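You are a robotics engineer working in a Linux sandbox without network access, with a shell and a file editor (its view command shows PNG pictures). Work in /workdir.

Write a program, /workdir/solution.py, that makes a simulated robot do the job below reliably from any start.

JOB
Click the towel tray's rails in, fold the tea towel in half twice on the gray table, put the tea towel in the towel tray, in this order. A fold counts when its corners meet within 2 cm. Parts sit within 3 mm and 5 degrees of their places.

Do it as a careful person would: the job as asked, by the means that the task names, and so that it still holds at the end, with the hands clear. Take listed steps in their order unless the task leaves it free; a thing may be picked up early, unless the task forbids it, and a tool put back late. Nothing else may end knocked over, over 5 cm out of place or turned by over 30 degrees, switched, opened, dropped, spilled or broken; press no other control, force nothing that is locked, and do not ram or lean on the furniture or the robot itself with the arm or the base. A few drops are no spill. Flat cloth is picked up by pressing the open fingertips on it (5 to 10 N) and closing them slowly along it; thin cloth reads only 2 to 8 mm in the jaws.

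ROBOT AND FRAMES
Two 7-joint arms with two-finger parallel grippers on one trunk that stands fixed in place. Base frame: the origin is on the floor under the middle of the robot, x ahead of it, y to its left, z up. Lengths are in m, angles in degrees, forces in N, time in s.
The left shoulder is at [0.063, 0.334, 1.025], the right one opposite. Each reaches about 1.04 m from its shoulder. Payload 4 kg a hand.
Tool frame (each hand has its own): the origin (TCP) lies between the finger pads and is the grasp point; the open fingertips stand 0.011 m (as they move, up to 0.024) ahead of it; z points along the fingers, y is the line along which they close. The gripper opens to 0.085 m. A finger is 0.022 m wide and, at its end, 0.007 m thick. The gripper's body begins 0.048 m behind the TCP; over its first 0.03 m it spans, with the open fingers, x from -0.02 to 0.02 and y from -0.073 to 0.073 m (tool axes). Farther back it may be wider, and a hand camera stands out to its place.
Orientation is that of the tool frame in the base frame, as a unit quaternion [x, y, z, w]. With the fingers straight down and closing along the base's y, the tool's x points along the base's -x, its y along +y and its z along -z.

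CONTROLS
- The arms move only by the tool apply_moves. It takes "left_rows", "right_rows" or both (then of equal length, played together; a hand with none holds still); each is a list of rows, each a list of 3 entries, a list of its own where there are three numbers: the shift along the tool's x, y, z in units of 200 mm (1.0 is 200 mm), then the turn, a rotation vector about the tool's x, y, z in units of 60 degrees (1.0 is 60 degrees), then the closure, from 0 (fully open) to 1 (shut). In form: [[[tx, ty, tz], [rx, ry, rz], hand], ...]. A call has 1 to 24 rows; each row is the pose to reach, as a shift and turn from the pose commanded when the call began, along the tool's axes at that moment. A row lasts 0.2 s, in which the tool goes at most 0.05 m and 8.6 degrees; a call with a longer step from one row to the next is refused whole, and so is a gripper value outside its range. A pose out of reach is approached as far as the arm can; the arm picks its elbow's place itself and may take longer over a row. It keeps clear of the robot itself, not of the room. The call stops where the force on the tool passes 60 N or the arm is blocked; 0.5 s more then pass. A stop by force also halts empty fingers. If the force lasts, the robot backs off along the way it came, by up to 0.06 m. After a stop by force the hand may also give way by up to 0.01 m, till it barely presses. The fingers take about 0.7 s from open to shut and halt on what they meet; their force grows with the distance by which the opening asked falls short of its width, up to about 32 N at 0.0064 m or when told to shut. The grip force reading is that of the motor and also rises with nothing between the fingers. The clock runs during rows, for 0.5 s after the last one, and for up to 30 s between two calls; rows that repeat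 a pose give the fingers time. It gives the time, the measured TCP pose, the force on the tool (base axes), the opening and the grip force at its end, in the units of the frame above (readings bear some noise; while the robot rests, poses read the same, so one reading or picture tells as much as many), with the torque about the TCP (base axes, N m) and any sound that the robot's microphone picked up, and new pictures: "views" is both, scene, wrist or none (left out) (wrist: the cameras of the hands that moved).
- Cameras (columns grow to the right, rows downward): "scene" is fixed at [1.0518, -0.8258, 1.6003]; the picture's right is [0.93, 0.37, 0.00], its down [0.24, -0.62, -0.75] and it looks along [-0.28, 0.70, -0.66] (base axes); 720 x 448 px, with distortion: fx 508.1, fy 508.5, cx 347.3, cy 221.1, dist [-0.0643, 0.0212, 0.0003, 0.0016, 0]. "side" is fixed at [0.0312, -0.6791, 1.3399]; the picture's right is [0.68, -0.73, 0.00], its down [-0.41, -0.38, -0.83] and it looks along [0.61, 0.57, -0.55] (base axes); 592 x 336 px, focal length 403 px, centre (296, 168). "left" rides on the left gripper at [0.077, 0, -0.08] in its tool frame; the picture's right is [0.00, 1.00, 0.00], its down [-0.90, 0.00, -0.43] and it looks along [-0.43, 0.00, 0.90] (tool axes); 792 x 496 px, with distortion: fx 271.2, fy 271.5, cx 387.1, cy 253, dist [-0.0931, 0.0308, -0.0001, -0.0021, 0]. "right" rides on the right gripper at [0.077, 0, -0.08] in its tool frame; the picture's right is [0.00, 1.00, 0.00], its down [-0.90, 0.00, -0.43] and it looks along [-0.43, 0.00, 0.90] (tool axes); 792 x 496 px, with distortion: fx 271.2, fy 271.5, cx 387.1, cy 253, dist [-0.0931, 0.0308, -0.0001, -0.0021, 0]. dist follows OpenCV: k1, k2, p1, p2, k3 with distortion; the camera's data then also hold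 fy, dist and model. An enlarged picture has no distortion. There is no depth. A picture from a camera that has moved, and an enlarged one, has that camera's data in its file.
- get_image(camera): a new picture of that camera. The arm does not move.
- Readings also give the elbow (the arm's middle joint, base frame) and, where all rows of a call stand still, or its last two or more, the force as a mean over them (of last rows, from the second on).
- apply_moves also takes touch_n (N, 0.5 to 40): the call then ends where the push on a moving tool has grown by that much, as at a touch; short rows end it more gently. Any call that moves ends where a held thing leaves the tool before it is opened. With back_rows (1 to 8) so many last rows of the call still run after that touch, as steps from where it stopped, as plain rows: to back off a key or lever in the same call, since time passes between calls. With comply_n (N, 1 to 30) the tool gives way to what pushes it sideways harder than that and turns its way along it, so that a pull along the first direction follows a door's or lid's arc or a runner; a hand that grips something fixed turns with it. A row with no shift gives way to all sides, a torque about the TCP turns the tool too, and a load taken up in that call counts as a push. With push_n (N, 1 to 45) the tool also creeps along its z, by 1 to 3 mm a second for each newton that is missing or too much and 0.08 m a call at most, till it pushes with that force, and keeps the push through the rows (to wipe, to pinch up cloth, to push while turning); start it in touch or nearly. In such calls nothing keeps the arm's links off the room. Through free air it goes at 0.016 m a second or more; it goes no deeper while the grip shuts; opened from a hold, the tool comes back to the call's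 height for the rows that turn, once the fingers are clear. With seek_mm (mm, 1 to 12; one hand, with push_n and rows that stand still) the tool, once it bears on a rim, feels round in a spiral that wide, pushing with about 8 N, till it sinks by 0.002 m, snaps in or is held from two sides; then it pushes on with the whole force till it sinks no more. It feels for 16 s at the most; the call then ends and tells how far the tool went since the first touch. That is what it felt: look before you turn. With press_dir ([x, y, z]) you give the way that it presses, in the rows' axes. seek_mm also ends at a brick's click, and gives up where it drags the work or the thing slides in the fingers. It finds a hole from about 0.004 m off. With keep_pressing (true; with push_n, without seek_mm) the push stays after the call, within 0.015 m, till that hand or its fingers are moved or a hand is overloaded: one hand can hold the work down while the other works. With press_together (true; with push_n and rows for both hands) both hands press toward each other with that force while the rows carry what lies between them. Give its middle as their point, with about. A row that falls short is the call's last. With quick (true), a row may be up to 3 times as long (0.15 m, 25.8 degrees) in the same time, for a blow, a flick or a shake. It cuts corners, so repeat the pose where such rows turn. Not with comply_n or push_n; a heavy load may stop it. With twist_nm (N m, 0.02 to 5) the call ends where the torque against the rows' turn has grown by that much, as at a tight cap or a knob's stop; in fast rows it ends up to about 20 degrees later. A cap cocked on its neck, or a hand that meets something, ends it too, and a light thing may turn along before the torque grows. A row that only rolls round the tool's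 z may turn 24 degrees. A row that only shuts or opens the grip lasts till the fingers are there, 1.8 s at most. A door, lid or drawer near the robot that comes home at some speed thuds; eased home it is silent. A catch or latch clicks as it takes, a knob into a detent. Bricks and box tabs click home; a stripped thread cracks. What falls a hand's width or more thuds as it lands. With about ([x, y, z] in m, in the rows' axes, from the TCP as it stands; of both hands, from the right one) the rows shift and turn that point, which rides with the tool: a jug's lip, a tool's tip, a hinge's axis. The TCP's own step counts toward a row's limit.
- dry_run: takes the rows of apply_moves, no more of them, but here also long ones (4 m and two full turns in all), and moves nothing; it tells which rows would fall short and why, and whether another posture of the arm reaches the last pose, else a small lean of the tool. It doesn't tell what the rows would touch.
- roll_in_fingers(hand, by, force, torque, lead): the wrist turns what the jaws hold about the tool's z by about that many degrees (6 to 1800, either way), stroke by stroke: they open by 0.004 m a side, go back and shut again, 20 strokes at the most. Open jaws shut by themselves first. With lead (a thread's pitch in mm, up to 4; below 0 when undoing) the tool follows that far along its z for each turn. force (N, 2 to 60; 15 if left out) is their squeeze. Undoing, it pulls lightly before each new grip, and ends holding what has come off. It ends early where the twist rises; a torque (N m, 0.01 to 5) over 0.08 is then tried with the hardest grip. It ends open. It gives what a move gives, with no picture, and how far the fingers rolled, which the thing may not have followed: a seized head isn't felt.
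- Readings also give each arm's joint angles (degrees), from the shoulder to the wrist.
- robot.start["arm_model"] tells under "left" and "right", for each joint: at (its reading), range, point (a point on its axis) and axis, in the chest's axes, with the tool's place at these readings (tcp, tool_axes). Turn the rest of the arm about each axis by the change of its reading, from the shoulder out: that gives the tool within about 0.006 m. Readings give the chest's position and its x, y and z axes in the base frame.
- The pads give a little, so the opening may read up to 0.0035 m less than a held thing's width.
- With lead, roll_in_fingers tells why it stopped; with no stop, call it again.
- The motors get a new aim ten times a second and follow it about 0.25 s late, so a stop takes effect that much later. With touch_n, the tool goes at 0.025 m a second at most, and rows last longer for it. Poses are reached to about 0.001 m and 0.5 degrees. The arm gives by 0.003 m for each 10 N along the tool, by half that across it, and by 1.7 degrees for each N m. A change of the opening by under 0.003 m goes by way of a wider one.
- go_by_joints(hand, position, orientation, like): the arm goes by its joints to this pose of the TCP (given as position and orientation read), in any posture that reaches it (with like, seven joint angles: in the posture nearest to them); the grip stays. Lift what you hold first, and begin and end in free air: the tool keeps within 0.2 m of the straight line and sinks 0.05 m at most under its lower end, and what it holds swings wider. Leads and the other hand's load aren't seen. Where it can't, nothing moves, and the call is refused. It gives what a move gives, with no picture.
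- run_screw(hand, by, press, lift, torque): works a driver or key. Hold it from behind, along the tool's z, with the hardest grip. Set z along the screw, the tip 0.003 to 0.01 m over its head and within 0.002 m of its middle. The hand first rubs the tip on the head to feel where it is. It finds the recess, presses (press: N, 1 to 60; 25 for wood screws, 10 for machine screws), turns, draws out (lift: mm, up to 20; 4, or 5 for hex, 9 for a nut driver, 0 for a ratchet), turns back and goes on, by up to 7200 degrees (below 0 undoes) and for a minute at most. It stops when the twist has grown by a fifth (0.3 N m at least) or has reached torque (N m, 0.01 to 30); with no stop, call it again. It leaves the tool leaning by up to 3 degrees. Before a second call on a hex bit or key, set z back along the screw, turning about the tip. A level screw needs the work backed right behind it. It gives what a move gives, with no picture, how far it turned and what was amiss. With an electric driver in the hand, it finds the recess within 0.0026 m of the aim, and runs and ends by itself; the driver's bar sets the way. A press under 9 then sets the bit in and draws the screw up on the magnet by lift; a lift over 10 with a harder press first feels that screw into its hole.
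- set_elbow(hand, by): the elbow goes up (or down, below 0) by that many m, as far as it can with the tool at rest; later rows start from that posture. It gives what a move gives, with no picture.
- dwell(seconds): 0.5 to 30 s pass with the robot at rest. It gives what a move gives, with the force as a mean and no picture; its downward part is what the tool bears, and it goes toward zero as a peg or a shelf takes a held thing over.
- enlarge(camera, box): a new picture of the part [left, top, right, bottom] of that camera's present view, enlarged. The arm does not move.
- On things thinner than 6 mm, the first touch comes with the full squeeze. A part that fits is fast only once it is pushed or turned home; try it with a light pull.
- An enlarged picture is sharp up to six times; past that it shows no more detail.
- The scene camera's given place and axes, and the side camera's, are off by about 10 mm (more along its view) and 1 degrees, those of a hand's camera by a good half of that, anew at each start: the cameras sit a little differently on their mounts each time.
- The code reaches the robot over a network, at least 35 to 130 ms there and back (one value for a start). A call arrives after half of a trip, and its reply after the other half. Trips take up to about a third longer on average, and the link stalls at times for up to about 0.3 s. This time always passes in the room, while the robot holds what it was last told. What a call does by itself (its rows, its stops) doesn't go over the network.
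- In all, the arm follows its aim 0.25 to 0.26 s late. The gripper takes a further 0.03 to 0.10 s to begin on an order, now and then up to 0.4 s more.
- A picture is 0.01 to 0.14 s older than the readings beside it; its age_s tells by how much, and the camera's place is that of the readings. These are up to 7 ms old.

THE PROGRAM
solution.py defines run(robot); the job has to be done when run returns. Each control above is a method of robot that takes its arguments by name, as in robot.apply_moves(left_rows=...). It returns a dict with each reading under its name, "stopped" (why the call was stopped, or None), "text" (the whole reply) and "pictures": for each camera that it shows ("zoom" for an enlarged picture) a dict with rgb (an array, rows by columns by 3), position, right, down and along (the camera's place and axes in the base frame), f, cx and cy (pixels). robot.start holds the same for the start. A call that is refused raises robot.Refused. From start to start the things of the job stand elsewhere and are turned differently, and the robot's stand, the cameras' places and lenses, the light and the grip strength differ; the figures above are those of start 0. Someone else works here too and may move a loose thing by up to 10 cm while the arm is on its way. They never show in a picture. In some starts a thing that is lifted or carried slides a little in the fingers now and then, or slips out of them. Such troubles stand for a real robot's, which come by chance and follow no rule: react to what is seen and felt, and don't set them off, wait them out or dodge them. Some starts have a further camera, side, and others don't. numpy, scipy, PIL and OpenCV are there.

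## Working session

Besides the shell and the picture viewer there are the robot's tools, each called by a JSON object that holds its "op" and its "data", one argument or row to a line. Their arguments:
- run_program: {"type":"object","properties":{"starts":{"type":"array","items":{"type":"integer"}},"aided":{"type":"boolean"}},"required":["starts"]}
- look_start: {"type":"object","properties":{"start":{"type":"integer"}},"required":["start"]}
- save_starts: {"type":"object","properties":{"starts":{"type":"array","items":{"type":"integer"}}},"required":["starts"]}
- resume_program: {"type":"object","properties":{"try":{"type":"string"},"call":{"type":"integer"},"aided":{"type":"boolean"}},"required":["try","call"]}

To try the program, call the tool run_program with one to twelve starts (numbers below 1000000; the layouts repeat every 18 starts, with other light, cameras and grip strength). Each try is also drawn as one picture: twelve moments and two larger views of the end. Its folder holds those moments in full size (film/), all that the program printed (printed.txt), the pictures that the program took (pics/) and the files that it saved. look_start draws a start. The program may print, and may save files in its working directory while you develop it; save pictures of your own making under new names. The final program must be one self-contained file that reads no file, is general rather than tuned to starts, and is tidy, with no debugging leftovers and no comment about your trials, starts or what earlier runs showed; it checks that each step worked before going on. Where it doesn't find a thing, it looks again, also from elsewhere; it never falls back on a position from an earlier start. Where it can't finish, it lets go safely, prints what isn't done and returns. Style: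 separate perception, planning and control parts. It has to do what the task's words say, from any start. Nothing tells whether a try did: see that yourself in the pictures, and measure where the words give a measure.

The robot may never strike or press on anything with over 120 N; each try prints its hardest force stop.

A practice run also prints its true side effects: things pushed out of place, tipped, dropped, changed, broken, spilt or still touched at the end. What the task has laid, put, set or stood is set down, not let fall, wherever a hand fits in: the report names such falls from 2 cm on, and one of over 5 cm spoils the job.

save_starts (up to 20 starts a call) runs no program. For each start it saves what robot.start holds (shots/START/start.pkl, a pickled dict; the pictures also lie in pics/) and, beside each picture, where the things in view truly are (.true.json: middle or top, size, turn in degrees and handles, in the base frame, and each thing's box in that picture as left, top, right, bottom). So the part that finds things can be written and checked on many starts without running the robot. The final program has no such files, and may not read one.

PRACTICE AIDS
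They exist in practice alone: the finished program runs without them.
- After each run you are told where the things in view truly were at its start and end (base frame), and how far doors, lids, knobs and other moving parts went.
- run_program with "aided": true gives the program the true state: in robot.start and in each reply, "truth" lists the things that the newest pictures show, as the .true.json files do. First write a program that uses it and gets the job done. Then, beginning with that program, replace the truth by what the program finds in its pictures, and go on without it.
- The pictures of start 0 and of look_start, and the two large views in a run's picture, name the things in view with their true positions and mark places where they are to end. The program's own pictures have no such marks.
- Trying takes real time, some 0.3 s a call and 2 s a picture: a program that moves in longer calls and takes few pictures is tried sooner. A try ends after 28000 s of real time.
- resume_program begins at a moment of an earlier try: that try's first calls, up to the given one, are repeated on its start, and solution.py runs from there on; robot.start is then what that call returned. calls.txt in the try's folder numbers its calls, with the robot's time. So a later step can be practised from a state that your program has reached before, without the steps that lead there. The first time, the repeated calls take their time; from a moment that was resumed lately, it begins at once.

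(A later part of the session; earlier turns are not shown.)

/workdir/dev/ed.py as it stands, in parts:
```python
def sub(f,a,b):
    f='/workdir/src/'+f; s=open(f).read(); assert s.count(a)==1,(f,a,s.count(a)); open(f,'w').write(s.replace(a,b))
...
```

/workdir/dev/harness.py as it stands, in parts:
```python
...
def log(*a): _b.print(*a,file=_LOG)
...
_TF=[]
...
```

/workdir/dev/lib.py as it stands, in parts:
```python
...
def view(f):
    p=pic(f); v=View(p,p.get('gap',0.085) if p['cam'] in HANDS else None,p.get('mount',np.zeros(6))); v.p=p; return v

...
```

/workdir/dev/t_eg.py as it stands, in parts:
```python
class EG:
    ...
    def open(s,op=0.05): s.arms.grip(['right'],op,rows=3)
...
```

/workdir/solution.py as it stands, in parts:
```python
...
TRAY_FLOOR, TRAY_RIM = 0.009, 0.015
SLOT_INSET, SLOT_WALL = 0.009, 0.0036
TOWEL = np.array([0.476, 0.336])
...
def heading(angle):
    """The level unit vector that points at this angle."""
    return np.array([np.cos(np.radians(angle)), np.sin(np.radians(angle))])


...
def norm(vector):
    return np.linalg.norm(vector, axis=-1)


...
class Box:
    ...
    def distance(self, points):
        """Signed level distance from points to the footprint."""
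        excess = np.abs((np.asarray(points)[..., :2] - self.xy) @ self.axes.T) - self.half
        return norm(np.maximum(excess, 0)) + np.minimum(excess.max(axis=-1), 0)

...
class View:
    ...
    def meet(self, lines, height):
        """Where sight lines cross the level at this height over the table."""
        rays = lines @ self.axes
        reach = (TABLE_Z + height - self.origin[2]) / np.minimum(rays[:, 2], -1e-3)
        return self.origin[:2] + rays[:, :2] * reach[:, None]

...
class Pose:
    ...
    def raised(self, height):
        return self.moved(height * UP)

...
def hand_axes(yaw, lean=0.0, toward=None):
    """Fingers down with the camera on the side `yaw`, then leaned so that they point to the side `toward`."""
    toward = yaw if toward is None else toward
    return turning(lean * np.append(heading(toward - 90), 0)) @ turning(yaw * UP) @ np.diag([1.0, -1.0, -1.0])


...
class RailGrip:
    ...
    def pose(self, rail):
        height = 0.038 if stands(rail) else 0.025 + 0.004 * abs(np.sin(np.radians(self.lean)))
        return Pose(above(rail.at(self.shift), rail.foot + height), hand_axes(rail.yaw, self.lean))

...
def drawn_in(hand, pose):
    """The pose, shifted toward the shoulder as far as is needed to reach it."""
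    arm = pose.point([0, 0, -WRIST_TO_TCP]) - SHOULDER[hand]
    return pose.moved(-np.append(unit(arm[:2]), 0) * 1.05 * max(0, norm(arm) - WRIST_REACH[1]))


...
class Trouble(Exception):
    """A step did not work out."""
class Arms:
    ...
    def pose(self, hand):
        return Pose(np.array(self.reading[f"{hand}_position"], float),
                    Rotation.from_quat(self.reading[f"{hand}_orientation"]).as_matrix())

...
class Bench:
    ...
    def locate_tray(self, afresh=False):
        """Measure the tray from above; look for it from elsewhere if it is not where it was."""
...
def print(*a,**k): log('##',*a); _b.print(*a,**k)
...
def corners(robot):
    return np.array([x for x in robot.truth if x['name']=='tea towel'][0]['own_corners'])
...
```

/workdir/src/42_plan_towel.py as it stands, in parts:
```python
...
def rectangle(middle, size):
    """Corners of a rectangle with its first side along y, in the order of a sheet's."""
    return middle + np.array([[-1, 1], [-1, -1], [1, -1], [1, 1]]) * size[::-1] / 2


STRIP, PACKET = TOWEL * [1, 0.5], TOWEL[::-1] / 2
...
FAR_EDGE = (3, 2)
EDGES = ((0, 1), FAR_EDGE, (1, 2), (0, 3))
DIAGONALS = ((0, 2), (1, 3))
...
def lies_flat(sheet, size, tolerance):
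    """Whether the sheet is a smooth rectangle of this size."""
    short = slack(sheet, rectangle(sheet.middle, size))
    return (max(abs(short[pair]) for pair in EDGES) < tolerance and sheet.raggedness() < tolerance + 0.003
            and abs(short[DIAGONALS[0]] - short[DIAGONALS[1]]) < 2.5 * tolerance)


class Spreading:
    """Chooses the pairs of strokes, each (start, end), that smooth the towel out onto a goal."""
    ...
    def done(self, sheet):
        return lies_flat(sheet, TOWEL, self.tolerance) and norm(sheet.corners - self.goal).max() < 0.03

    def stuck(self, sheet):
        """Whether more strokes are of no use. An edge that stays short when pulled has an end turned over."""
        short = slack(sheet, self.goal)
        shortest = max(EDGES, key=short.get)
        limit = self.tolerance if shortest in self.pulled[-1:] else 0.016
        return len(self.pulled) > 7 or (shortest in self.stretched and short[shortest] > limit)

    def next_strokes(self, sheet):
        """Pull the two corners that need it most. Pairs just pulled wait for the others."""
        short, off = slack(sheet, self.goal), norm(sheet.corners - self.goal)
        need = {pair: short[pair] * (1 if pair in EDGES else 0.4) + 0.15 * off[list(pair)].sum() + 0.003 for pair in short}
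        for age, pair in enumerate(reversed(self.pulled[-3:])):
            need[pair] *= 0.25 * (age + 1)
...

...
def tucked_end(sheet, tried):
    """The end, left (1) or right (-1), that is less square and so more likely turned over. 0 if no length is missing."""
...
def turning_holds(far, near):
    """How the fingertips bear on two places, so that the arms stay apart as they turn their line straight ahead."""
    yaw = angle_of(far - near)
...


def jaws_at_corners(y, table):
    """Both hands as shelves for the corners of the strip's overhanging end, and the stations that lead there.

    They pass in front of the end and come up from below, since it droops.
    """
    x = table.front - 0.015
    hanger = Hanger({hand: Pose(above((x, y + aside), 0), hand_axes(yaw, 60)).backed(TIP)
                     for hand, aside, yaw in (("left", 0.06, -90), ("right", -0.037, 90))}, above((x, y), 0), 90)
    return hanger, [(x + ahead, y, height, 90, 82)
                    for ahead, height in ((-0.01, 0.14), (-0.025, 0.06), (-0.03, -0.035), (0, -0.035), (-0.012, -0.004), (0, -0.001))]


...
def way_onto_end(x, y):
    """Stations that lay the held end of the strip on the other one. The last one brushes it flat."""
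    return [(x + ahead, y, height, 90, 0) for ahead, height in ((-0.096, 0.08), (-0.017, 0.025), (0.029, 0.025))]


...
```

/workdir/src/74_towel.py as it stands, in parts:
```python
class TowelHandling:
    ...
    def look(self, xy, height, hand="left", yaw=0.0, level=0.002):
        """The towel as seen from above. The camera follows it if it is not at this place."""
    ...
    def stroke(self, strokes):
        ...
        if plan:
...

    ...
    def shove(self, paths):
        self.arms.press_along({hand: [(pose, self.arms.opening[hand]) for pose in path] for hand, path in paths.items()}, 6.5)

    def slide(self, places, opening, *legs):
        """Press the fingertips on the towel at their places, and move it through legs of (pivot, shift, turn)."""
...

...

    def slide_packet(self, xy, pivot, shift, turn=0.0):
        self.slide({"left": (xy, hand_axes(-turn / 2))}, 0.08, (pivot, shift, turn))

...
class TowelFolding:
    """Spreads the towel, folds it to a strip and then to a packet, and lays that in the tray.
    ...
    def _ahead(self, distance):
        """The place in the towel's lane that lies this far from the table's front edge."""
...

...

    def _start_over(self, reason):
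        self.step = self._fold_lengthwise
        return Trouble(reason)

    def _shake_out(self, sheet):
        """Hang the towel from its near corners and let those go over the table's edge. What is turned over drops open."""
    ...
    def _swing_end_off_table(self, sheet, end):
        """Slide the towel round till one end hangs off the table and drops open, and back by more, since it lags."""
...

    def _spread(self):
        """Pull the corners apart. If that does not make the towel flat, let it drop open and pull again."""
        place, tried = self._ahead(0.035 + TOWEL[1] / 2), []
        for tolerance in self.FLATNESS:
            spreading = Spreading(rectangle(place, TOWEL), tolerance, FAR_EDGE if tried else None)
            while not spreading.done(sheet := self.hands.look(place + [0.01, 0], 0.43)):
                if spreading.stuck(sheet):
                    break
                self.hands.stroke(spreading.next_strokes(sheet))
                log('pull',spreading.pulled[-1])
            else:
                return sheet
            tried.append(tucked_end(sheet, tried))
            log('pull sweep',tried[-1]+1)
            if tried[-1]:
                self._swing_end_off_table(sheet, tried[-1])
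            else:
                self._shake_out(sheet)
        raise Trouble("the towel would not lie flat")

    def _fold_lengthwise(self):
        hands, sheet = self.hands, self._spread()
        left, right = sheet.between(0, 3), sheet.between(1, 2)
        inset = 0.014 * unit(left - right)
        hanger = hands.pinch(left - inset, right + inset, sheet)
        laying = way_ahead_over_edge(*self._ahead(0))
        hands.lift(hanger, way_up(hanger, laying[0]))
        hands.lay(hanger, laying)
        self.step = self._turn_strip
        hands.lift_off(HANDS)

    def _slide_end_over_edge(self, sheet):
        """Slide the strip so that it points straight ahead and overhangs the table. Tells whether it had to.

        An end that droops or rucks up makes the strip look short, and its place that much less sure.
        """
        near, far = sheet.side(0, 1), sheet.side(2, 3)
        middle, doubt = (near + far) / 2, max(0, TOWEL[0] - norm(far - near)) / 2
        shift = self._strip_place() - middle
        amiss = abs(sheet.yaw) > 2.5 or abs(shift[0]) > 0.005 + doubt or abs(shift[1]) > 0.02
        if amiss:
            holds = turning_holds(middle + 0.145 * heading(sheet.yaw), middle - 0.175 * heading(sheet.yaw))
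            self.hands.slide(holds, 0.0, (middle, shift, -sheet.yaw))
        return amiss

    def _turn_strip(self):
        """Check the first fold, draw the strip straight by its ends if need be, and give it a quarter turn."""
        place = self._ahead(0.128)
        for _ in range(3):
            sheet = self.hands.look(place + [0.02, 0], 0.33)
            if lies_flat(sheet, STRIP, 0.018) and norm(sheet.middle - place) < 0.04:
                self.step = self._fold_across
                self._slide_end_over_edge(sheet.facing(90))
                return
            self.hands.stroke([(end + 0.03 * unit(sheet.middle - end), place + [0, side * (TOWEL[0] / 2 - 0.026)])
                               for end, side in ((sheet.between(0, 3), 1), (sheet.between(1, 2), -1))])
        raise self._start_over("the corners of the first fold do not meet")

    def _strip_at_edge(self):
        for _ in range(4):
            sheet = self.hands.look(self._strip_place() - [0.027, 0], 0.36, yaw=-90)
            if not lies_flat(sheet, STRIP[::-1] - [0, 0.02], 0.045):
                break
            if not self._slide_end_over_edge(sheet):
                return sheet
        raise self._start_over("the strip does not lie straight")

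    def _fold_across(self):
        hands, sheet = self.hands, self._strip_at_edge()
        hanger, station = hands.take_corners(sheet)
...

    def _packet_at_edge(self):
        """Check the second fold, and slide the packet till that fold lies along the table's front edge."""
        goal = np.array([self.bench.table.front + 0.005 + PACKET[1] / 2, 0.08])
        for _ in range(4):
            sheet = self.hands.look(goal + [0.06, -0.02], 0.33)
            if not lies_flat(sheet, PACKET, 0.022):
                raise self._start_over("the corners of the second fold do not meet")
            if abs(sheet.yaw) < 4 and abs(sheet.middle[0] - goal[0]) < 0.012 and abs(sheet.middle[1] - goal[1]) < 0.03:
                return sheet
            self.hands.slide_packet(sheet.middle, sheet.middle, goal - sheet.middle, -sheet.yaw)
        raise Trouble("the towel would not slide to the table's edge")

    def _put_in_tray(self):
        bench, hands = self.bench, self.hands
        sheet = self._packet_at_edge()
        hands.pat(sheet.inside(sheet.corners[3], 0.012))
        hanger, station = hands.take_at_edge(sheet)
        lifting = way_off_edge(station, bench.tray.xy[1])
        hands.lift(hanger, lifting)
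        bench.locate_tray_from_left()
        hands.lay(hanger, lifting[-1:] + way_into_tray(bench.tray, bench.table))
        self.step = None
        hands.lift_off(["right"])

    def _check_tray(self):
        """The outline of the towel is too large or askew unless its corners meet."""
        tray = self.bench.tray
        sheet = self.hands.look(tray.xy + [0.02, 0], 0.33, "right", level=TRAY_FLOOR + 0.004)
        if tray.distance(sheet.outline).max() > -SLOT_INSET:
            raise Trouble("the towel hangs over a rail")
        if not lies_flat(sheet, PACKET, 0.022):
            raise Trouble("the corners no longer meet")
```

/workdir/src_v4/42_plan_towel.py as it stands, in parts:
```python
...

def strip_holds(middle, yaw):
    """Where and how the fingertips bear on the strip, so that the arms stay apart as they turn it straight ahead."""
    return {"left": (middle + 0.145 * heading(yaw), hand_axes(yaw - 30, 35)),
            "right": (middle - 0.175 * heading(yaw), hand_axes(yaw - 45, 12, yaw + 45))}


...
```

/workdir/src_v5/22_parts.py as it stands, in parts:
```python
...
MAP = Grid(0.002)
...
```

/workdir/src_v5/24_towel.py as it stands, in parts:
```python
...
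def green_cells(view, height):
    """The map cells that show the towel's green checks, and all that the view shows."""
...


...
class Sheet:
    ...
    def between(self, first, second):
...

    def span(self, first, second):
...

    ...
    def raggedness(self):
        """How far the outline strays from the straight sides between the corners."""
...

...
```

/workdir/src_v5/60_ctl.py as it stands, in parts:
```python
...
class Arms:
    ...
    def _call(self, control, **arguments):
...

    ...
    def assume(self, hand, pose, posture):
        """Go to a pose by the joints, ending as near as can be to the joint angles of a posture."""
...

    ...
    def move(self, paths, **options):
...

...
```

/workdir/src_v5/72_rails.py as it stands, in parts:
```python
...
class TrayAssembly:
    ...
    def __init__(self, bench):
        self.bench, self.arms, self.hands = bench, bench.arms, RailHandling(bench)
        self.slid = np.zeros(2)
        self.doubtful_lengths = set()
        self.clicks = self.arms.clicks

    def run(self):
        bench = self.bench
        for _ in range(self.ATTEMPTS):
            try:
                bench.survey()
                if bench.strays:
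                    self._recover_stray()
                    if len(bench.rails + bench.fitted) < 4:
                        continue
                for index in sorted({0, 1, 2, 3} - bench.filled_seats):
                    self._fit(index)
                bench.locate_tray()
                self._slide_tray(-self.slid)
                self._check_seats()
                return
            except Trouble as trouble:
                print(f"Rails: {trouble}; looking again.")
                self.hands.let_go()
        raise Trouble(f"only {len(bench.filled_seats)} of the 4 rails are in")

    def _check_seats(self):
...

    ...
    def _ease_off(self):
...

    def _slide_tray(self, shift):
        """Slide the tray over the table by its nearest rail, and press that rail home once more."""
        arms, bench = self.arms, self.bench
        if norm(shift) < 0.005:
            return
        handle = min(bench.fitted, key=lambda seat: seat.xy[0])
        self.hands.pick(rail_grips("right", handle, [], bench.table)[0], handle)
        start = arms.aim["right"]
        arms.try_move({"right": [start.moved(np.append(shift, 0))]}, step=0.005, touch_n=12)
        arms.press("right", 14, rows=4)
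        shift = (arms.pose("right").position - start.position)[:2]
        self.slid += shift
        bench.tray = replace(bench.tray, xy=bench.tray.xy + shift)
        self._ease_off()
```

```bash
cd /workdir && grep -n "log(" src/*.py | cut -c1-220; PYTHONPATH=dev python3 - <<'EOF'
from ed import *
import re
sub('72_rails.py','self.slid = np.zeros(2)','self.home = bench.tray.xy')
sub('72_rails.py','''                bench.locate_tray()
                self._slide_tray(-self.slid)
                self._check_seats()
                return''','''                self._put_tray_back()
                return''')
sub('72_rails.py','''        shift = (arms.pose("right").position - start.position)[:2]
        self.slid += shift
        bench.tray = replace(bench.tray, xy=bench.tray.xy + shift)
        self._ease_off()
''','''        bench.tray = replace(bench.tray, xy=bench.tray.xy + (arms.pose("right").position - start.position)[:2])
        self._ease_off()

    def _put_tray_back(self):
        self._check_seats()
        for _ in range(3):
            if norm(self.home - self.bench.tray.xy) > 0.015:
                self._slide_tray(self.home - self.bench.tray.xy)
                self._check_seats()
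''')
sub('42_plan_towel.py','((-0.096, 0.08), (-0.017, 0.025), (0.029, 0.025))','((-0.098, 0.08), (-0.019, 0.025), (0.027, 0.025))')
sub('74_towel.py','paths.items()}, 6.5)','paths.items()}, 7)')
for f in ('22_parts.py','24_towel.py','74_towel.py'):
    s=open('src/'+f).read(); open('src/'+f,'w').write(re.sub(r'(?m)^ *log\(.*\n','',s))
sub('74_towel.py','''    def _start_over(self, reason):
        self.step = self._fold_lengthwise
        return Trouble(reason)
''','''    def _go_back(self, step, reason):
        self.step = step
        return Trouble(reason)

    def _turn_back(self):
        """Undo the quarter turn, so that the open side of the first fold faces the robot again."""
        sheet = self.hands.look(self._ahead(0.21), 0.43)
        leg = (sheet.middle, self._ahead(0.16) - sheet.middle, 90 - sheet.yaw)
        if min(sheet.span(0, 3), sheet.span(1, 2)) > 0.85 * TOWEL[0]:
            self.hands.slide(strip_holds(sheet.middle, sheet.yaw), 0.0, leg)
        else:
            self.hands.slide_packet(*leg)
        self.step = self._unfold

    def _unfold(self):
        self.step = self._fold_lengthwise
        self._shake_out(self.hands.look(self._ahead(0.21), 0.43))
''')
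between('74_towel.py','    def _spread(self):','    def _fold_lengthwise','''    def _drop_open(self, sheet, end):
        if end:
            self._swing_end_off_table(sheet, end)
        else:
            self._shake_out(sheet)

    def _spread(self):
        """Pull the corners apart. If that does not make the towel flat, let it drop open and pull again."""
        place, tried, sheet = self._ahead(0.035 + TOWEL[1] / 2), [], None
        for tolerance in self.FLATNESS:
            if sheet:
                tried.append(tucked_end(sheet, tried))
                self._drop_open(sheet, tried[-1])
            spreading = Spreading(rectangle(place, TOWEL), tolerance, FAR_EDGE if tried else None)
            while not spreading.done(sheet := self.hands.look(place + [0.01, 0], 0.43)):
                if spreading.stuck(sheet):
                    break
                self.hands.stroke(spreading.next_strokes(sheet))
            else:
                return sheet
        raise Trouble("the towel would not lie flat")

''')
sub('74_towel.py','''            holds = turning_holds(middle + 0.145 * heading(sheet.yaw), middle - 0.175 * heading(sheet.yaw))
            self.hands.slide(holds, 0.0, (middle, shift, -sheet.yaw))''','''            self.hands.slide(strip_holds(middle, sheet.yaw), 0.0, (middle, shift, -sheet.yaw))''')
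sub('42_plan_towel.py','def jaws_at_corners','''def strip_holds(middle, yaw):
    return turning_holds(middle + 0.145 * heading(yaw), middle - 0.175 * heading(yaw))


def jaws_at_corners''')
sub('74_towel.py','raise self._start_over("the corners of the first','raise self._go_back(self._unfold, "the corners of the first')
sub('74_towel.py','raise self._start_over("the strip does','raise self._go_back(self._turn_back, "the strip does')
between('74_towel.py','        for _ in range(4):\n            sheet = self.hands.look(goal + [0.06','    def _put_in_tray','''        for _ in range(4):
            sheet = self._as_packet(goal + [0.06, -0.02], 0.02)
            if sheet is None:
                raise self._go_back(self._turn_back, "the corners of the second fold do not meet")
            if abs(sheet.yaw) < 4 and abs(sheet.middle[0] - goal[0]) < 0.012 and abs(sheet.middle[1] - goal[1]) < 0.03:
                return sheet
            self.hands.slide_packet(sheet.middle, goal - sheet.middle, -sheet.yaw)
        raise Trouble("the towel would not slide to the table's edge")

''')
sub('74_towel.py','''    def _packet_at_edge(self):''','''    def _as_packet(self, xy, tolerance, **how):
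        """The towel, if it looks folded twice. Its outline is too large or askew unless its corners meet."""
        sheets = (self.hands.look(xy + [0, shift], 0.33, **how) for shift in (0, 0.03, -0.03))
        return next((sheet for sheet in sheets if lies_flat(sheet, PACKET, tolerance)), None)

    def _packet_at_edge(self):''')
between('74_towel.py','    def _check_tray(self):',None,'''    def _check_tray(self):
        tray = self.bench.tray
        sheet = self._as_packet(tray.xy + [0.02, 0], 0.013, hand="right", level=TRAY_FLOOR + 0.004)
        if sheet is None:
            raise Trouble("the corners no longer meet")
        if tray.distance(sheet.outline).max() > -SLOT_INSET:
            raise Trouble("the towel hangs over a rail")


''')
sub('74_towel.py','''    def slide_packet(self, xy, pivot, shift, turn=0.0):
        self.slide({"left": (xy, hand_axes(-turn / 2))}, 0.08, (pivot, shift, turn))''','''    def slide_packet(self, middle, shift, turn):
        self.slide({"left": (middle, hand_axes(-turn / 2))}, 0.08, (middle, shift, turn))''')
open('dev/harness.py','a').write('''
def _wrap(cls,name,after):
    f=getattr(cls,name)
    def g(s,*a,**k):
        r=f(s,*a,**k); after(s,r,*a,**k); return r
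    g.__name__=name; setattr(cls,name,g)
_wrap(TowelHandling,'look',lambda s,sheet,*a,**k:log('sheet',FOLDS(),sheet.corners.round(3).tolist(),np.array([sheet.span(*p) for p in EDGES+DIAGONALS]).round(3),'rag %.3f'%sheet.raggedness()))
_wrap(TowelHandling,'far_end',lambda s,r:log('far',np.round(r,3).tolist()))
_wrap(Spreading,'next_strokes',lambda s,r,*a:log('pull',s.pulled[-1]))
_do=TowelFolding._drop_open
def _do2(s,sheet,end): log('pull sweep',end+1); _do(s,sheet,end)
TowelFolding._drop_open=_do2
def _m(s,r,view):
    checks, seen = green_cells(view, 0.002)
    near = seen & (norm(MAP.xy - view.origin[:2]) < 0.12) & ndimage.maximum_filter(s.cells | checks, 9)
    log('match',near.sum(),np.mean((checks == s.checks)[near]))
_wrap(Sheet,'matches',_m)
def FOLDS(): return {'_fold_lengthwise':0,'_turn_back':0,'_unfold':0,'_turn_strip':1,'_fold_across':1}.get(getattr(_TF[0].step,'__name__',''),2)
_msr=measure_stray_rail
def measure_stray_rail(*a):
    r=_msr(*a); log('stray',r); return r
''')
EOF
cat src/*.py > /tmp/s.py; python3 -m pyflakes /tmp/s.py 2>&1 | head; grep -n "_start_over\|slid\b" /tmp/s.py; (cat dev/t_all.py; echo; echo "TowelFolding.ATTEMPTS=3") | ./mk; python3 -m py_compile solution.py; grep -n -B3 -A3 "REFUSED" runs/085_start6/log.txt | cut -c1-260
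```

```text
src/22_parts.py:77:            shade = ndimage.gaussian_filter1d(np.log(colour.mean(axis=2) + 0.05), 5, axis=1 - axis)
src/22_parts.py:285:    log('stray', start, end, norm(end - start), foot, np.median(widths), len(places))
src/24_towel.py:102:        log('match',near.sum(),np.mean((checks == self.checks)[near]))
src/74_towel.py:18:                log('sheet',FOLDS(),sheet.corners.round(3).tolist(),np.array([sheet.span(*p) for p in EDGES+DIAGONALS]).round(3),'rag %.3f'%sheet.raggedness())
src/74_towel.py:32:        log('far',from_left.corners[2:].round(3).tolist(),from_right.corners[2:].round(3).tolist())
src/74_towel.py:214:                log('pull',spreading.pulled[-1])
src/74_towel.py:218:            log('pull sweep',tried[-1]+1)
python3.13: No module named pyflakes
462-434 t=892/1393  L [0.7206,0.2003,1.0803] F[0.0,-0.4,-0.7] g0.0283 J[-5,33,1,111,50,-59,58] 
463-435 t=898/1401  L [0.58,0.3303,1.0403] F[0.1,-0.2,0.3] g0.0283 J[19,13,24,98,-9,44,8] 
464-436 t=905/1409  R [0.7197,-0.2001,1.0798] F[0.5,0.4,-0.6] g0.0283 J[-6,33,1,111,51,-59,58] 
465:437 go_by_joints REFUSED it found no way there; nothing moved
466-## Towel: the robot refused a call (it found no way there; nothing moved); looking again.
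467-438 t=906/1411  R [0.7201,-0.2205,1.0794] F[-0.2,0.2,-0.4] g0.0283 J[-8,34,1,111,53,-61,57] 
468-439 t=907/1412  R [0.7202,-0.2002,1.0801] F[-0.3,-0.2,-0.1] g0.0283 J[-6,33,0,111,50,-60,59] 
```

```bash
cd /workdir && PYTHONPATH=dev python3 - <<'EOF'
from ed import *
between('60_ctl.py','    def assume(self','    def unwind','''    def assume(self, hand, pose, posture, tries=3):
        """Go to a pose by the joints, ending as near as can be to the joint angles of a posture."""
        try:
            self.reading = self._call(
                "go_by_joints", hand=hand, position=pose.position.tolist(),
                orientation=Rotation.from_matrix(pose.axes).as_quat().tolist(), like=posture[hand])
        except Trouble:
            if tries == 1:
                raise
            self.move({hand: [drawn_in(hand, self.aim[hand].raised(0.01))]})
            self.assume(hand, pose, posture, tries - 1)
        self.aim[hand], self.posture[hand] = self.pose(hand), posture

''')
EOF
(cat dev/t_all.py; echo; echo "TowelFolding.ATTEMPTS=3") | ./mk; python3 -m py_compile solution.py; cat > dev/undef.py <<'EOF'
import ast,builtins,sys,re
src=open(sys.argv[1]).read(); t=ast.parse(src)
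defs=set(dir(builtins))
for n in ast.walk(t):
    if isinstance(n,(ast.FunctionDef,ast.ClassDef)): defs.add(n.name)
    elif isinstance(n,ast.Name) and not isinstance(n.ctx,ast.Load): defs.add(n.id)
    elif isinstance(n,ast.arg): defs.add(n.arg)
    elif isinstance(n,ast.alias): defs.add((n.asname or n.name).split('.')[0])
    elif isinstance(n,ast.ExceptHandler) and n.name: defs.add(n.name)
print('undefined',{n.id for n in ast.walk(t) if isinstance(n,ast.Name)}-defs)
print('once',[d for d in defs-set(dir(builtins)) if len(re.findall(r'\b'+d+r'\b',src))==1])
print('long',[i+1 for i,l in enumerate(src.split('\n')) if len(l)>130], len(src.split('\n')))
EOF
cat src/*.py > /tmp/s.py; python3 dev/undef.py /tmp/s.py
```

```text
undefined set()
once []
long [1132] 2157
```

{"op": "run_program", "data": {
  "starts": [9,11,18,19,20,23,24,25,26,27,29,31],
  "aided": true
}}

```text
start 9: the program ran to its end; ended at 800 s after 354 calls; force stops 0; side effects: none; picture: runs/095_start9/film.png
truly, at the start (base frame, m): long rail middle [0.663, 0.345, 0.757], turned -95.0 degrees; long rail middle [0.735, 0.421, 0.757], turned -104.0 degrees; short rail middle [0.651, 0.189, 0.757], turned -161.0 degrees; short rail middle [0.766, -0.289, 0.757], turned 180.0 degrees; tea towel middle [0.777, 0.004, 0.758], its own corners [[0.686, 0.104, 0.741], [0.706, -0.051, 0.741], [0.901, -0.075, 0.742], [0.873, 0.133, 0.742]], 23% lying open; gray table top [0.845, -0.075, 0.74], turned -90.0 degrees; towel tray top [0.71, -0.45, 0.749], turned -90.0 degrees; towel tray middle [0.71, -0.45, 0.747], turned -90.0 degrees; door lever middle [0.339, 0.522, 1.021], turned to -0.0 degrees (shut 0.0, open 40.0)
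truly, at the end (base frame, m): long rail middle [0.709, -0.575, 0.766], turned 90.0 degrees; long rail middle [0.709, -0.325, 0.766], turned 90.0 degrees; short rail middle [0.859, -0.45, 0.766], turned 90.0 degrees; short rail middle [0.559, -0.45, 0.766], turned 90.0 degrees; tea towel middle [0.728, -0.446, 0.752], its own corners [[0.613, -0.369, 0.756], [0.615, -0.369, 0.752], [0.613, -0.365, 0.75], [0.615, -0.371, 0.758]], 25% lying open; gray table top [0.845, -0.075, 0.74], turned -90.0 degrees; towel tray top [0.709, -0.45, 0.749], turned -90.0 degrees; door lever middle [0.339, 0.522, 1.021], turned to -0.0 degrees (shut 0.0, open 40.0); towel tray middle [0.709, -0.45, 0.747], turned -90.0 degrees
truly, parts that move: door lever turns from 0 (shut) to 40 (open) degrees: -0 at the start, -0 to -0 on the way, -0 at the end
Done: the rails are clicked in and the towel lies in the tray, folded twice.

start 11: the program ran to its end; ended at 864 s after 407 calls; force stops 0; side effects: none; picture: runs/095_start11/film.png
truly, at the start (base frame, m): long rail middle [0.689, 0.142, 0.757], turned 93.0 degrees; long rail middle [0.761, 0.393, 0.757], turned 75.0 degrees; short rail middle [0.658, 0.256, 0.757], turned -11.0 degrees; short rail middle [0.734, -0.243, 0.757], turned 158.0 degrees; tea towel middle [0.777, 0.004, 0.758], its own corners [[0.686, 0.104, 0.741], [0.706, -0.051, 0.741], [0.901, -0.075, 0.742], [0.873, 0.133, 0.742]], 23% lying open; gray table top [0.845, -0.075, 0.74], turned -90.0 degrees; towel tray top [0.71, -0.45, 0.749], turned -90.0 degrees; door lever middle [0.339, 0.522, 1.021], turned to -0.0 degrees (shut 0.0, open 40.0); towel tray middle [0.71, -0.45, 0.747], turned -90.0 degrees
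truly, at the end (base frame, m): long rail middle [0.71, -0.575, 0.766], turned 90.0 degrees; long rail middle [0.71, -0.325, 0.766], turned -90.0 degrees; short rail middle [0.86, -0.449, 0.766], turned -90.0 degrees; short rail middle [0.56, -0.45, 0.766], turned 90.0 degrees; tea towel middle [0.731, -0.449, 0.752], its own corners [[0.611, -0.383, 0.755], [0.611, -0.38, 0.752], [0.611, -0.379, 0.75], [0.611, -0.384, 0.757]], 26% lying open; gray table top [0.845, -0.075, 0.74], turned -90.0 degrees; towel tray top [0.71, -0.45, 0.749], turned -90.0 degrees; door lever middle [0.339, 0.522, 1.021], turned to -0.0 degrees (shut 0.0, open 40.0); towel tray middle [0.71, -0.45, 0.747], turned -90.0 degrees
truly, parts that move: door lever turns from 0 (shut) to 40 (open) degrees: -0 at the start, -0 to -0 on the way, -0 at the end
Rails: a rail did not click in; looking again.
Done: the rails are clicked in and the towel lies in the tray, folded twice.

start 18: the program ran to its end; ended at 788 s after 377 calls; force stops 0; side effects: none; picture: runs/095_start18/film.png
truly, at the start (base frame, m): long rail middle [0.654, 0.44, 0.757], turned 83.0 degrees; long rail middle [0.771, 0.303, 0.757], turned -82.0 degrees; short rail middle [0.769, 0.366, 0.757], turned 4.0 degrees; short rail middle [0.687, -0.139, 0.757], turned 24.0 degrees; tea towel middle [0.777, 0.104, 0.758], its own corners [[0.686, 0.204, 0.741], [0.706, 0.05, 0.741], [0.901, 0.025, 0.742], [0.873, 0.234, 0.742]], 23% lying open; gray table top [0.845, 0.025, 0.74], turned -90.0 degrees; towel tray top [0.71, -0.35, 0.749], turned -90.0 degrees; door lever middle [0.339, 0.622, 1.021], turned to -0.0 degrees (shut 0.0, open 40.0)
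truly, at the end (base frame, m): long rail middle [0.71, -0.225, 0.766], turned 90.0 degrees; long rail middle [0.71, -0.475, 0.766], turned 90.0 degrees; short rail middle [0.86, -0.35, 0.766], turned 90.0 degrees; short rail middle [0.56, -0.35, 0.766], turned 90.0 degrees; tea towel middle [0.731, -0.344, 0.752], its own corners [[0.615, -0.271, 0.756], [0.615, -0.267, 0.752], [0.614, -0.264, 0.75], [0.615, -0.273, 0.758]], 26% lying open; gray table top [0.845, 0.025, 0.74], turned -90.0 degrees; towel tray top [0.71, -0.35, 0.749], turned -90.0 degrees; towel tray middle [0.71, -0.35, 0.747], turned -90.0 degrees; door lever middle [0.339, 0.622, 1.021], turned to -0.0 degrees (shut 0.0, open 40.0)
truly, parts that move: door lever turns from 0 (shut) to 40 (open) degrees: -0 at the start, -0 to -0 on the way, -0 at the end
Done: the rails are clicked in and the towel lies in the tray, folded twice.

start 19: the program ran to its end; ended at 803 s after 383 calls; force stops 0; side effects: none; picture: runs/095_start19/film.png
truly, at the start (base frame, m): long rail middle [0.678, 0.36, 0.757], turned -79.0 degrees; long rail middle [0.745, 0.426, 0.757], turned 91.0 degrees; short rail middle [0.714, 0.175, 0.757], turned -15.0 degrees; short rail middle [0.767, -0.222, 0.757], turned 22.0 degrees; tea towel middle [0.777, 0.004, 0.758], its own corners [[0.686, 0.104, 0.741], [0.706, -0.05, 0.741], [0.901, -0.075, 0.742], [0.873, 0.134, 0.742]], 23% lying open; gray table top [0.845, -0.075, 0.74], turned -90.0 degrees; towel tray top [0.71, -0.45, 0.749], turned -90.0 degrees; door lever middle [0.339, 0.522, 1.021], turned to -0.0 degrees (shut 0.0, open 40.0)
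truly, at the end (base frame, m): long rail middle [0.709, -0.575, 0.766], turned -90.0 degrees; long rail middle [0.708, -0.325, 0.766], turned -90.0 degrees; short rail middle [0.859, -0.449, 0.766], turned -90.0 degrees; short rail middle [0.559, -0.451, 0.766], turned 90.0 degrees; tea towel middle [0.728, -0.445, 0.752], its own corners [[0.608, -0.381, 0.756], [0.607, -0.375, 0.752], [0.606, -0.374, 0.75], [0.607, -0.383, 0.757]], 26% lying open; gray table top [0.845, -0.075, 0.74], turned -90.0 degrees; towel tray top [0.709, -0.45, 0.749], turned -90.0 degrees; door lever middle [0.339, 0.522, 1.021], turned to -0.0 degrees (shut 0.0, open 40.0); towel tray middle [0.709, -0.45, 0.747], turned -90.0 degrees
truly, parts that move: door lever turns from 0 (shut) to 40 (open) degrees: -0 at the start, -0 to -0 on the way, -0 at the end
Done: the rails are clicked in and the towel lies in the tray, folded twice.

start 20: the program ran to its end; ended at 1064 s after 525 calls; force stops 0; side effects: none; picture: runs/095_start20/film.png
truly, at the start (base frame, m): long rail middle [0.68, 0.41, 0.757], turned -96.0 degrees; long rail middle [0.699, 0.221, 0.757], turned -91.0 degrees; short rail middle [0.692, 0.326, 0.757], turned -10.0 degrees; short rail middle [0.707, -0.214, 0.757], turned -22.0 degrees; tea towel middle [0.777, 0.004, 0.758], its own corners [[0.686, 0.104, 0.741], [0.706, -0.05, 0.741], [0.901, -0.075, 0.742], [0.873, 0.134, 0.742]], 23% lying open; gray table top [0.845, -0.075, 0.74], turned -90.0 degrees; towel tray top [0.71, -0.45, 0.749], turned -90.0 degrees; door lever middle [0.339, 0.522, 1.021], turned to -0.0 degrees (shut 0.0, open 40.0)
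truly, at the end (base frame, m): long rail middle [0.708, -0.324, 0.766], turned -89.0 degrees; long rail middle [0.712, -0.574, 0.766], turned -89.0 degrees; short rail middle [0.86, -0.446, 0.766], turned -89.0 degrees; short rail middle [0.56, -0.451, 0.766], turned -89.0 degrees; tea towel middle [0.715, -0.438, 0.752], its own corners [[0.593, -0.369, 0.755], [0.595, -0.364, 0.752], [0.595, -0.365, 0.75], [0.597, -0.37, 0.757]], 26% lying open; gray table top [0.845, -0.075, 0.74], turned -90.0 degrees; towel tray top [0.71, -0.449, 0.749], turned -89.0 degrees; door lever middle [0.339, 0.522, 1.021], turned to -0.0 degrees (shut 0.0, open 40.0); towel tray middle [0.71, -0.449, 0.747], turned -89.0 degrees
truly, parts that move: door lever turns from 0 (shut) to 40 (open) degrees: -0 at the start, -0 to -0 on the way, -0 at the end
Rails: stopped in row 8 (left hand): the held thing left the tool; the commanded pose is now the measured one; looking again.
Rails: a rail went in without a click, and is being turned over; looking again.
Done: the rails are clicked in and the towel lies in the tray, folded twice.

start 23: the program ran to its end; ended at 1742 s after 1034 calls; force stops 0; side effects: none; picture: runs/095_start23/film.png
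truly, at the start (base frame, m): long rail middle [0.74, 0.506, 0.757], turned -89.0 degrees; long rail middle [0.64, 0.454, 0.757], turned -99.0 degrees; short rail middle [0.745, 0.315, 0.757], turned 42.0 degrees; short rail middle [0.728, -0.109, 0.757], turned 145.0 degrees; tea towel middle [0.777, 0.104, 0.758], its own corners [[0.686, 0.204, 0.741], [0.706, 0.049, 0.741], [0.901, 0.025, 0.742], [0.873, 0.233, 0.742]], 23% lying open; gray table top [0.845, 0.025, 0.74], turned -90.0 degrees; towel tray top [0.71, -0.35, 0.749], turned -90.0 degrees; door lever middle [0.339, 0.622, 1.021], turned to -0.0 degrees (shut 0.0, open 40.0)
truly, at the end (base frame, m): long rail middle [0.605, -0.471, 0.766], turned 90.0 degrees; long rail middle [0.64, 0.454, 0.757], turned -99.0 degrees; short rail middle [0.756, -0.347, 0.766], turned 90.0 degrees; short rail middle [0.456, -0.345, 0.766], turned 90.0 degrees; tea towel middle [0.777, 0.104, 0.758], its own corners [[0.686, 0.204, 0.741], [0.706, 0.049, 0.741], [0.901, 0.025, 0.742], [0.873, 0.233, 0.742]], 23% lying open; gray table top [0.845, 0.025, 0.74], turned -90.0 degrees; towel tray top [0.606, -0.346, 0.749], turned -90.0 degrees; towel tray middle [0.606, -0.346, 0.747], turned -90.0 degrees; door lever middle [0.339, 0.622, 1.021], turned to -0.0 degrees (shut 0.0, open 40.0)
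truly, parts that move: door lever turns from 0 (shut) to 40 (open) degrees: -0 at the start, -0 to -0 on the way, -0 at the end
Rails: a rail was not found; looking again.
Rails: a rail was not found; looking again.
Rails: a rail was not found; looking again.
Rails: a rail was not found; looking again.
Rails: a rail was not found; looking again.
Rails: a rail was not found; looking again.
Rails: a rail was not found; looking again.
Rails: a rail was not found; looking again.
Rails: a rail was not found; looking again.
Rails: a rail was not found; looking again.
Rails: a rail was not found; looking again.
Rails: a rail was not found; looking again.
Rails: a rail was not found; looking again.
Rails: a rail was not found; looking again.
Rails: a rail was not found; looking again.
Rails: a rail was not found; looking again.
Rails: a rail was not found; looking again.
Rails: a rail was not found; looking again.
Rails: a rail was not found; looking again.
Rails: a rail was not found; looking again.
Rails: a rail was not found; looking again.
Rails: a rail was not found; looking again.
Rails: a rail was not found; looking again.
Rails: a rail was not found; looking again.
Rails: a rail was not found; looking again.
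Rails: a rail was not found; looking again.
Rails: a rail was not found; looking again.
Rails: a rail was not found; looking again.
Rails: a rail was not found; looking again.
Rails: a rail was not found; looking again.
Rails: a rail was not found; looking again.
Rails: a rail was not found; looking again.
Rails: a rail was not found; looking again.
Rails: a rail was not found; looking again.
Rails: a rail was not found; looking again.
Rails: a rail was not found; looking again.
Rails: a rail was not found; looking again.
Rails: a rail was not found; looking again.
Rails: a rail was not found; looking again.
Rails: a rail was not found; looking again.
Rails: a rail was not found; looking again.
Rails: a rail was not found; looking again.
Rails: a rail was not found; looking again.
Rails: a rail was not found; looking again.
Rails: a rail was not found; looking again.
Rails: a rail was not found; looking again.
Rails: a rail was not found; looking again.
Rails: a rail was not found; looking again.
Rails: a rail was not found; looking again.
Rails: a rail was not found; looking again.
Not done: the rails are not all clicked in, and the towel is neither folded nor in the tray (only 3 of the 4 rails are in).

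start 24: the program ran to its end; ended at 1337 s after 668 calls; force stops 0; side effects: none; picture: runs/095_start24/film.png
truly, at the start (base frame, m): long rail middle [0.741, 0.465, 0.757], turned -94.0 degrees; long rail middle [0.693, 0.347, 0.757], turned -94.0 degrees; short rail middle [0.657, 0.509, 0.757], turned -177.0 degrees; short rail middle [0.714, -0.13, 0.757], turned 175.0 degrees; tea towel middle [0.745, 0.076, 0.759], its own corners [[0.638, 0.166, 0.741], [0.664, 0.018, 0.741], [0.866, -0.026, 0.741], [0.804, 0.213, 0.741]], 24% lying open; gray table top [0.845, 0.025, 0.74], turned -90.0 degrees; towel tray top [0.71, -0.35, 0.749], turned -90.0 degrees; door lever middle [0.339, 0.622, 1.021], turned to -0.0 degrees (shut 0.0, open 40.0)
truly, at the end (base frame, m): long rail middle [0.707, -0.224, 0.766], turned -89.0 degrees; long rail middle [0.71, -0.474, 0.766], turned 91.0 degrees; short rail middle [0.858, -0.347, 0.766], turned -89.0 degrees; short rail middle [0.558, -0.351, 0.766], turned 91.0 degrees; tea towel middle [0.727, -0.346, 0.752], its own corners [[0.608, -0.273, 0.753], [0.608, -0.274, 0.752], [0.608, -0.273, 0.75], [0.611, -0.273, 0.756]], 26% lying open; gray table top [0.845, 0.025, 0.74], turned -90.0 degrees; towel tray top [0.708, -0.349, 0.749], turned -89.0 degrees; towel tray middle [0.708, -0.349, 0.747], turned -89.0 degrees; door lever middle [0.339, 0.622, 1.021], turned to -0.0 degrees (shut 0.0, open 40.0)
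truly, parts that move: door lever turns from 0 (shut) to 40 (open) degrees: -0 at the start, -0 to -0 on the way, -0 at the end
Rails: stopped in row 9 (right hand): the held thing left the tool; the commanded pose is now the measured one; looking again.
Rails: a rail was hemmed in; looking again.
Rails: stopped in row 10 (left hand): the held thing left the tool; the commanded pose is now the measured one; looking again.
Rails: stopped in row 7 (right hand): the held thing left the tool; the commanded pose is now the measured one; looking again.
Rails: a rail went in without a click, and is being turned over; looking again.
Done: the rails are clicked in and the towel lies in the tray, folded twice.

start 25: the program ran to its end; ended at 1418 s after 637 calls; force stops 0; side effects: none; picture: runs/095_start25/film.png
truly, at the start (base frame, m): long rail middle [0.692, 0.395, 0.757], turned -78.0 degrees; long rail middle [0.662, 0.258, 0.757], turned -89.0 degrees; short rail middle [0.649, 0.323, 0.757], turned -174.0 degrees; short rail middle [0.761, -0.23, 0.757], turned 175.0 degrees; tea towel middle [0.745, 0.053, 0.76], its own corners [[0.643, 0.146, 0.741], [0.667, -0.015, 0.741], [0.865, -0.028, 0.741], [0.807, 0.194, 0.741]], 25% lying open; gray table top [0.845, -0.075, 0.74], turned -90.0 degrees; towel tray top [0.71, -0.45, 0.749], turned -90.0 degrees; door lever middle [0.339, 0.522, 1.021], turned to -0.0 degrees (shut 0.0, open 40.0); towel tray middle [0.71, -0.45, 0.747], turned -90.0 degrees
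truly, at the end (base frame, m): long rail middle [0.71, -0.325, 0.766], turned 89.0 degrees; long rail middle [0.708, -0.575, 0.766], turned 90.0 degrees; short rail middle [0.859, -0.451, 0.766], turned 90.0 degrees; short rail middle [0.559, -0.449, 0.766], turned 90.0 degrees; tea towel middle [0.717, 0.019, 0.742], its own corners [[0.583, 0.258, 0.741], [0.595, -0.22, 0.741], [0.854, -0.216, 0.741], [0.848, 0.257, 0.741]], 87% lying open; gray table top [0.845, -0.075, 0.74], turned -90.0 degrees; towel tray top [0.709, -0.45, 0.749], turned -90.0 degrees; door lever middle [0.339, 0.522, 1.021], turned to -0.0 degrees (shut 0.0, open 40.0); towel tray middle [0.709, -0.45, 0.747], turned -90.0 degrees
truly, parts that move: door lever turns from 0 (shut) to 40 (open) degrees: -0 at the start, -0 to -0 on the way, -0 at the end
Rails: stopped in row 7 (left hand): the held thing left the tool; the commanded pose is now the measured one; looking again.
Towel: the towel would not lie flat; looking again.
Towel: stopped in row 3 (right hand): the held thing left the tool; the commanded pose is now the measured one; looking again.
Towel: the towel would not lie flat; looking again.
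Not done: the rails are in, but the towel does not lie folded twice in the tray (it is not folded twice).

start 26: the program ran to its end; ended at 1832 s after 1099 calls; force stops 0; side effects: none; picture: runs/095_start26/film.png
truly, at the start (base frame, m): long rail middle [0.657, 0.399, 0.757], turned -96.0 degrees; long rail middle [0.731, 0.301, 0.757], turned 77.0 degrees; short rail middle [0.729, 0.208, 0.757], turned -171.0 degrees; short rail middle [0.74, -0.211, 0.757], turned 157.0 degrees; tea towel middle [0.777, 0.004, 0.758], its own corners [[0.686, 0.104, 0.741], [0.706, -0.051, 0.741], [0.901, -0.075, 0.742], [0.873, 0.133, 0.742]], 23% lying open; gray table top [0.845, -0.075, 0.74], turned -90.0 degrees; towel tray top [0.71, -0.45, 0.749], turned -90.0 degrees; door lever middle [0.339, 0.522, 1.021], turned to -0.0 degrees (shut 0.0, open 40.0); towel tray middle [0.71, -0.45, 0.747], turned -90.0 degrees
truly, at the end (base frame, m): long rail middle [0.657, 0.399, 0.757], turned -96.0 degrees; long rail middle [0.6, -0.577, 0.766], turned 90.0 degrees; short rail middle [0.751, -0.453, 0.766], turned -90.0 degrees; short rail middle [0.451, -0.451, 0.766], turned 90.0 degrees; tea towel middle [0.777, 0.004, 0.758], its own corners [[0.686, 0.104, 0.741], [0.706, -0.051, 0.741], [0.901, -0.075, 0.742], [0.873, 0.133, 0.742]], 23% lying open; gray table top [0.845, -0.075, 0.74], turned -90.0 degrees; towel tray top [0.601, -0.452, 0.749], turned -90.0 degrees; towel tray middle [0.601, -0.452, 0.747], turned -90.0 degrees; door lever middle [0.339, 0.522, 1.021], turned to -0.0 degrees (shut 0.0, open 40.0)
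truly, parts that move: door lever turns from 0 (shut) to 40 (open) degrees: -0 at the start, -0 to -0 on the way, -0 at the end
Rails: a rail was not found; looking again.
Rails: a rail was not found; looking again.
Rails: a rail was not found; looking again.
Rails: a rail was not found; looking again.
Rails: a rail was not found; looking again.
Rails: a rail was not found; looking again.
Rails: a rail was not found; looking again.
Rails: a rail was not found; looking again.
Rails: a rail was not found; looking again.
Rails: a rail was not found; looking again.
Rails: a rail was not found; looking again.
Rails: a rail was not found; looking again.
Rails: a rail was not found; looking again.
Rails: a rail was not found; looking again.
Rails: a rail was not found; looking again.
Rails: a rail was not found; looking again.
Rails: a rail was not found; looking again.
Rails: a rail was not found; looking again.
Rails: a rail was not found; looking again.
Rails: a rail was not found; looking again.
Rails: a rail was not found; looking again.
Rails: a rail was not found; looking again.
Rails: a rail was not found; looking again.
Rails: a rail was not found; looking again.
Rails: a fallen rail could not be measured; looking again.
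Rails: a rail was not found; looking again.
Rails: a rail was not found; looking again.
Rails: a rail was not found; looking again.
Rails: a fallen rail could not be measured; looking again.
Rails: a rail was not found; looking again.
Rails: a rail was not found; looking again.
Rails: a rail was not found; looking again.
Rails: a rail was not found; looking again.
Rails: a rail was not found; looking again.
Rails: a fallen rail could not be measured; looking again.
Rails: a rail was not found; looking again.
Rails: a rail was not found; looking again.
Rails: a fallen rail could not be measured; looking again.
Rails: a rail was not found; looking again.
Rails: a rail was not found; looking again.
Rails: a rail was not found; looking again.
Rails: a rail was not found; looking again.
Rails: a rail was not found; looking again.
Rails: a rail was not found; looking again.
Rails: a rail was not found; looking again.
Rails: a rail was not found; looking again.
Rails: a rail was not found; looking again.
Rails: a rail was not found; looking again.
Not done: the rails are not all clicked in, and the towel is neither folded nor in the tray (only 3 of the 4 rails are in).

start 27: the program ran to its end; ended at 792 s after 361 calls; force stops 0; side effects: none; picture: runs/095_start27/film.png
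truly, at the start (base frame, m): long rail middle [0.663, 0.345, 0.757], turned -95.0 degrees; long rail middle [0.735, 0.421, 0.757], turned -104.0 degrees; short rail middle [0.651, 0.189, 0.757], turned -161.0 degrees; short rail middle [0.766, -0.289, 0.757], turned 180.0 degrees; tea towel middle [0.777, 0.004, 0.758], its own corners [[0.686, 0.104, 0.741], [0.706, -0.051, 0.741], [0.901, -0.075, 0.742], [0.873, 0.133, 0.742]], 23% lying open; gray table top [0.845, -0.075, 0.74], turned -90.0 degrees; towel tray top [0.71, -0.45, 0.749], turned -90.0 degrees; door lever middle [0.339, 0.522, 1.021], turned to -0.0 degrees (shut 0.0, open 40.0); towel tray middle [0.71, -0.45, 0.747], turned -90.0 degrees
truly, at the end (base frame, m): long rail middle [0.71, -0.574, 0.766], turned 90.0 degrees; long rail middle [0.708, -0.324, 0.766], turned 90.0 degrees; short rail middle [0.859, -0.448, 0.766], turned 90.0 degrees; short rail middle [0.559, -0.45, 0.766], turned 90.0 degrees; tea towel middle [0.723, -0.447, 0.752], its own corners [[0.6, -0.378, 0.756], [0.607, -0.373, 0.752], [0.607, -0.372, 0.75], [0.601, -0.378, 0.757]], 26% lying open; gray table top [0.845, -0.075, 0.74], turned -90.0 degrees; towel tray top [0.709, -0.449, 0.749], turned -90.0 degrees; door lever middle [0.339, 0.522, 1.021], turned to -0.0 degrees (shut 0.0, open 40.0); towel tray middle [0.709, -0.449, 0.747], turned -90.0 degrees
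truly, parts that move: door lever turns from 0 (shut) to 40 (open) degrees: -0 at the start, -0 to -0 on the way, -0 at the end
Done: the rails are clicked in and the towel lies in the tray, folded twice.

start 29: the program ran to its end; ended at 777 s after 358 calls; force stops 0; side effects: none; picture: runs/095_start29/film.png
truly, at the start (base frame, m): long rail middle [0.689, 0.142, 0.757], turned 93.0 degrees; long rail middle [0.761, 0.393, 0.757], turned 75.0 degrees; short rail middle [0.658, 0.256, 0.757], turned -11.0 degrees; short rail middle [0.734, -0.243, 0.757], turned 158.0 degrees; tea towel middle [0.777, 0.004, 0.758], its own corners [[0.686, 0.104, 0.741], [0.706, -0.051, 0.741], [0.901, -0.075, 0.742], [0.873, 0.133, 0.742]], 23% lying open; gray table top [0.845, -0.075, 0.74], turned -90.0 degrees; towel tray top [0.71, -0.45, 0.749], turned -90.0 degrees; door lever middle [0.339, 0.522, 1.021], turned to -0.0 degrees (shut 0.0, open 40.0); towel tray middle [0.71, -0.45, 0.747], turned -90.0 degrees
truly, at the end (base frame, m): long rail middle [0.707, -0.576, 0.766], turned 90.0 degrees; long rail middle [0.708, -0.326, 0.766], turned -90.0 degrees; short rail middle [0.858, -0.451, 0.766], turned -90.0 degrees; short rail middle [0.558, -0.45, 0.766], turned 90.0 degrees; tea towel middle [0.727, -0.445, 0.752], its own corners [[0.607, -0.371, 0.752], [0.618, -0.371, 0.751], [0.615, -0.366, 0.75], [0.608, -0.372, 0.755]], 27% lying open; gray table top [0.845, -0.075, 0.74], turned -90.0 degrees; towel tray top [0.708, -0.451, 0.749], turned -90.0 degrees; door lever middle [0.339, 0.522, 1.021], turned to -0.0 degrees (shut 0.0, open 40.0); towel tray middle [0.708, -0.451, 0.747], turned -90.0 degrees
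truly, parts that move: door lever turns from 0 (shut) to 40 (open) degrees: -0 at the start, -0 to -0 on the way, -0 at the end
Done: the rails are clicked in and the towel lies in the tray, folded twice.

start 31: the program ran to its end; ended at 813 s after 381 calls; force stops 0; side effects: none; picture: runs/095_start31/film.png
truly, at the start (base frame, m): long rail middle [0.749, 0.433, 0.757], turned 94.0 degrees; long rail middle [0.739, 0.333, 0.757], turned -87.0 degrees; short rail middle [0.657, 0.383, 0.757], turned 8.0 degrees; short rail middle [0.652, -0.081, 0.757], turned -56.0 degrees; tea towel middle [0.777, 0.104, 0.758], its own corners [[0.686, 0.204, 0.741], [0.706, 0.049, 0.741], [0.901, 0.025, 0.742], [0.873, 0.233, 0.742]], 23% lying open; gray table top [0.845, 0.025, 0.74], turned -90.0 degrees; towel tray top [0.71, -0.35, 0.749], turned -90.0 degrees; door lever middle [0.339, 0.622, 1.021], turned to -0.0 degrees (shut 0.0, open 40.0); towel tray middle [0.71, -0.35, 0.747], turned -90.0 degrees
truly, at the end (base frame, m): long rail middle [0.71, -0.225, 0.766], turned -90.0 degrees; long rail middle [0.707, -0.475, 0.766], turned -90.0 degrees; short rail middle [0.859, -0.351, 0.766], turned 89.0 degrees; short rail middle [0.559, -0.349, 0.766], turned -90.0 degrees; tea towel middle [0.718, -0.348, 0.752], its own corners [[0.6, -0.274, 0.753], [0.612, -0.264, 0.752], [0.609, -0.264, 0.75], [0.601, -0.275, 0.755]], 27% lying open; gray table top [0.845, 0.025, 0.74], turned -90.0 degrees; towel tray top [0.709, -0.35, 0.749], turned -91.0 degrees; towel tray middle [0.709, -0.35, 0.747], turned -91.0 degrees; door lever middle [0.339, 0.622, 1.021], turned to -0.0 degrees (shut 0.0, open 40.0)
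truly, parts that move: door lever turns from 0 (shut) to 40 (open) degrees: -0 at the start, -0 to -0 on the way, -0 at the end
Not done: the rails are in, but the towel does not lie folded twice in the tray (the corners no longer meet).
```

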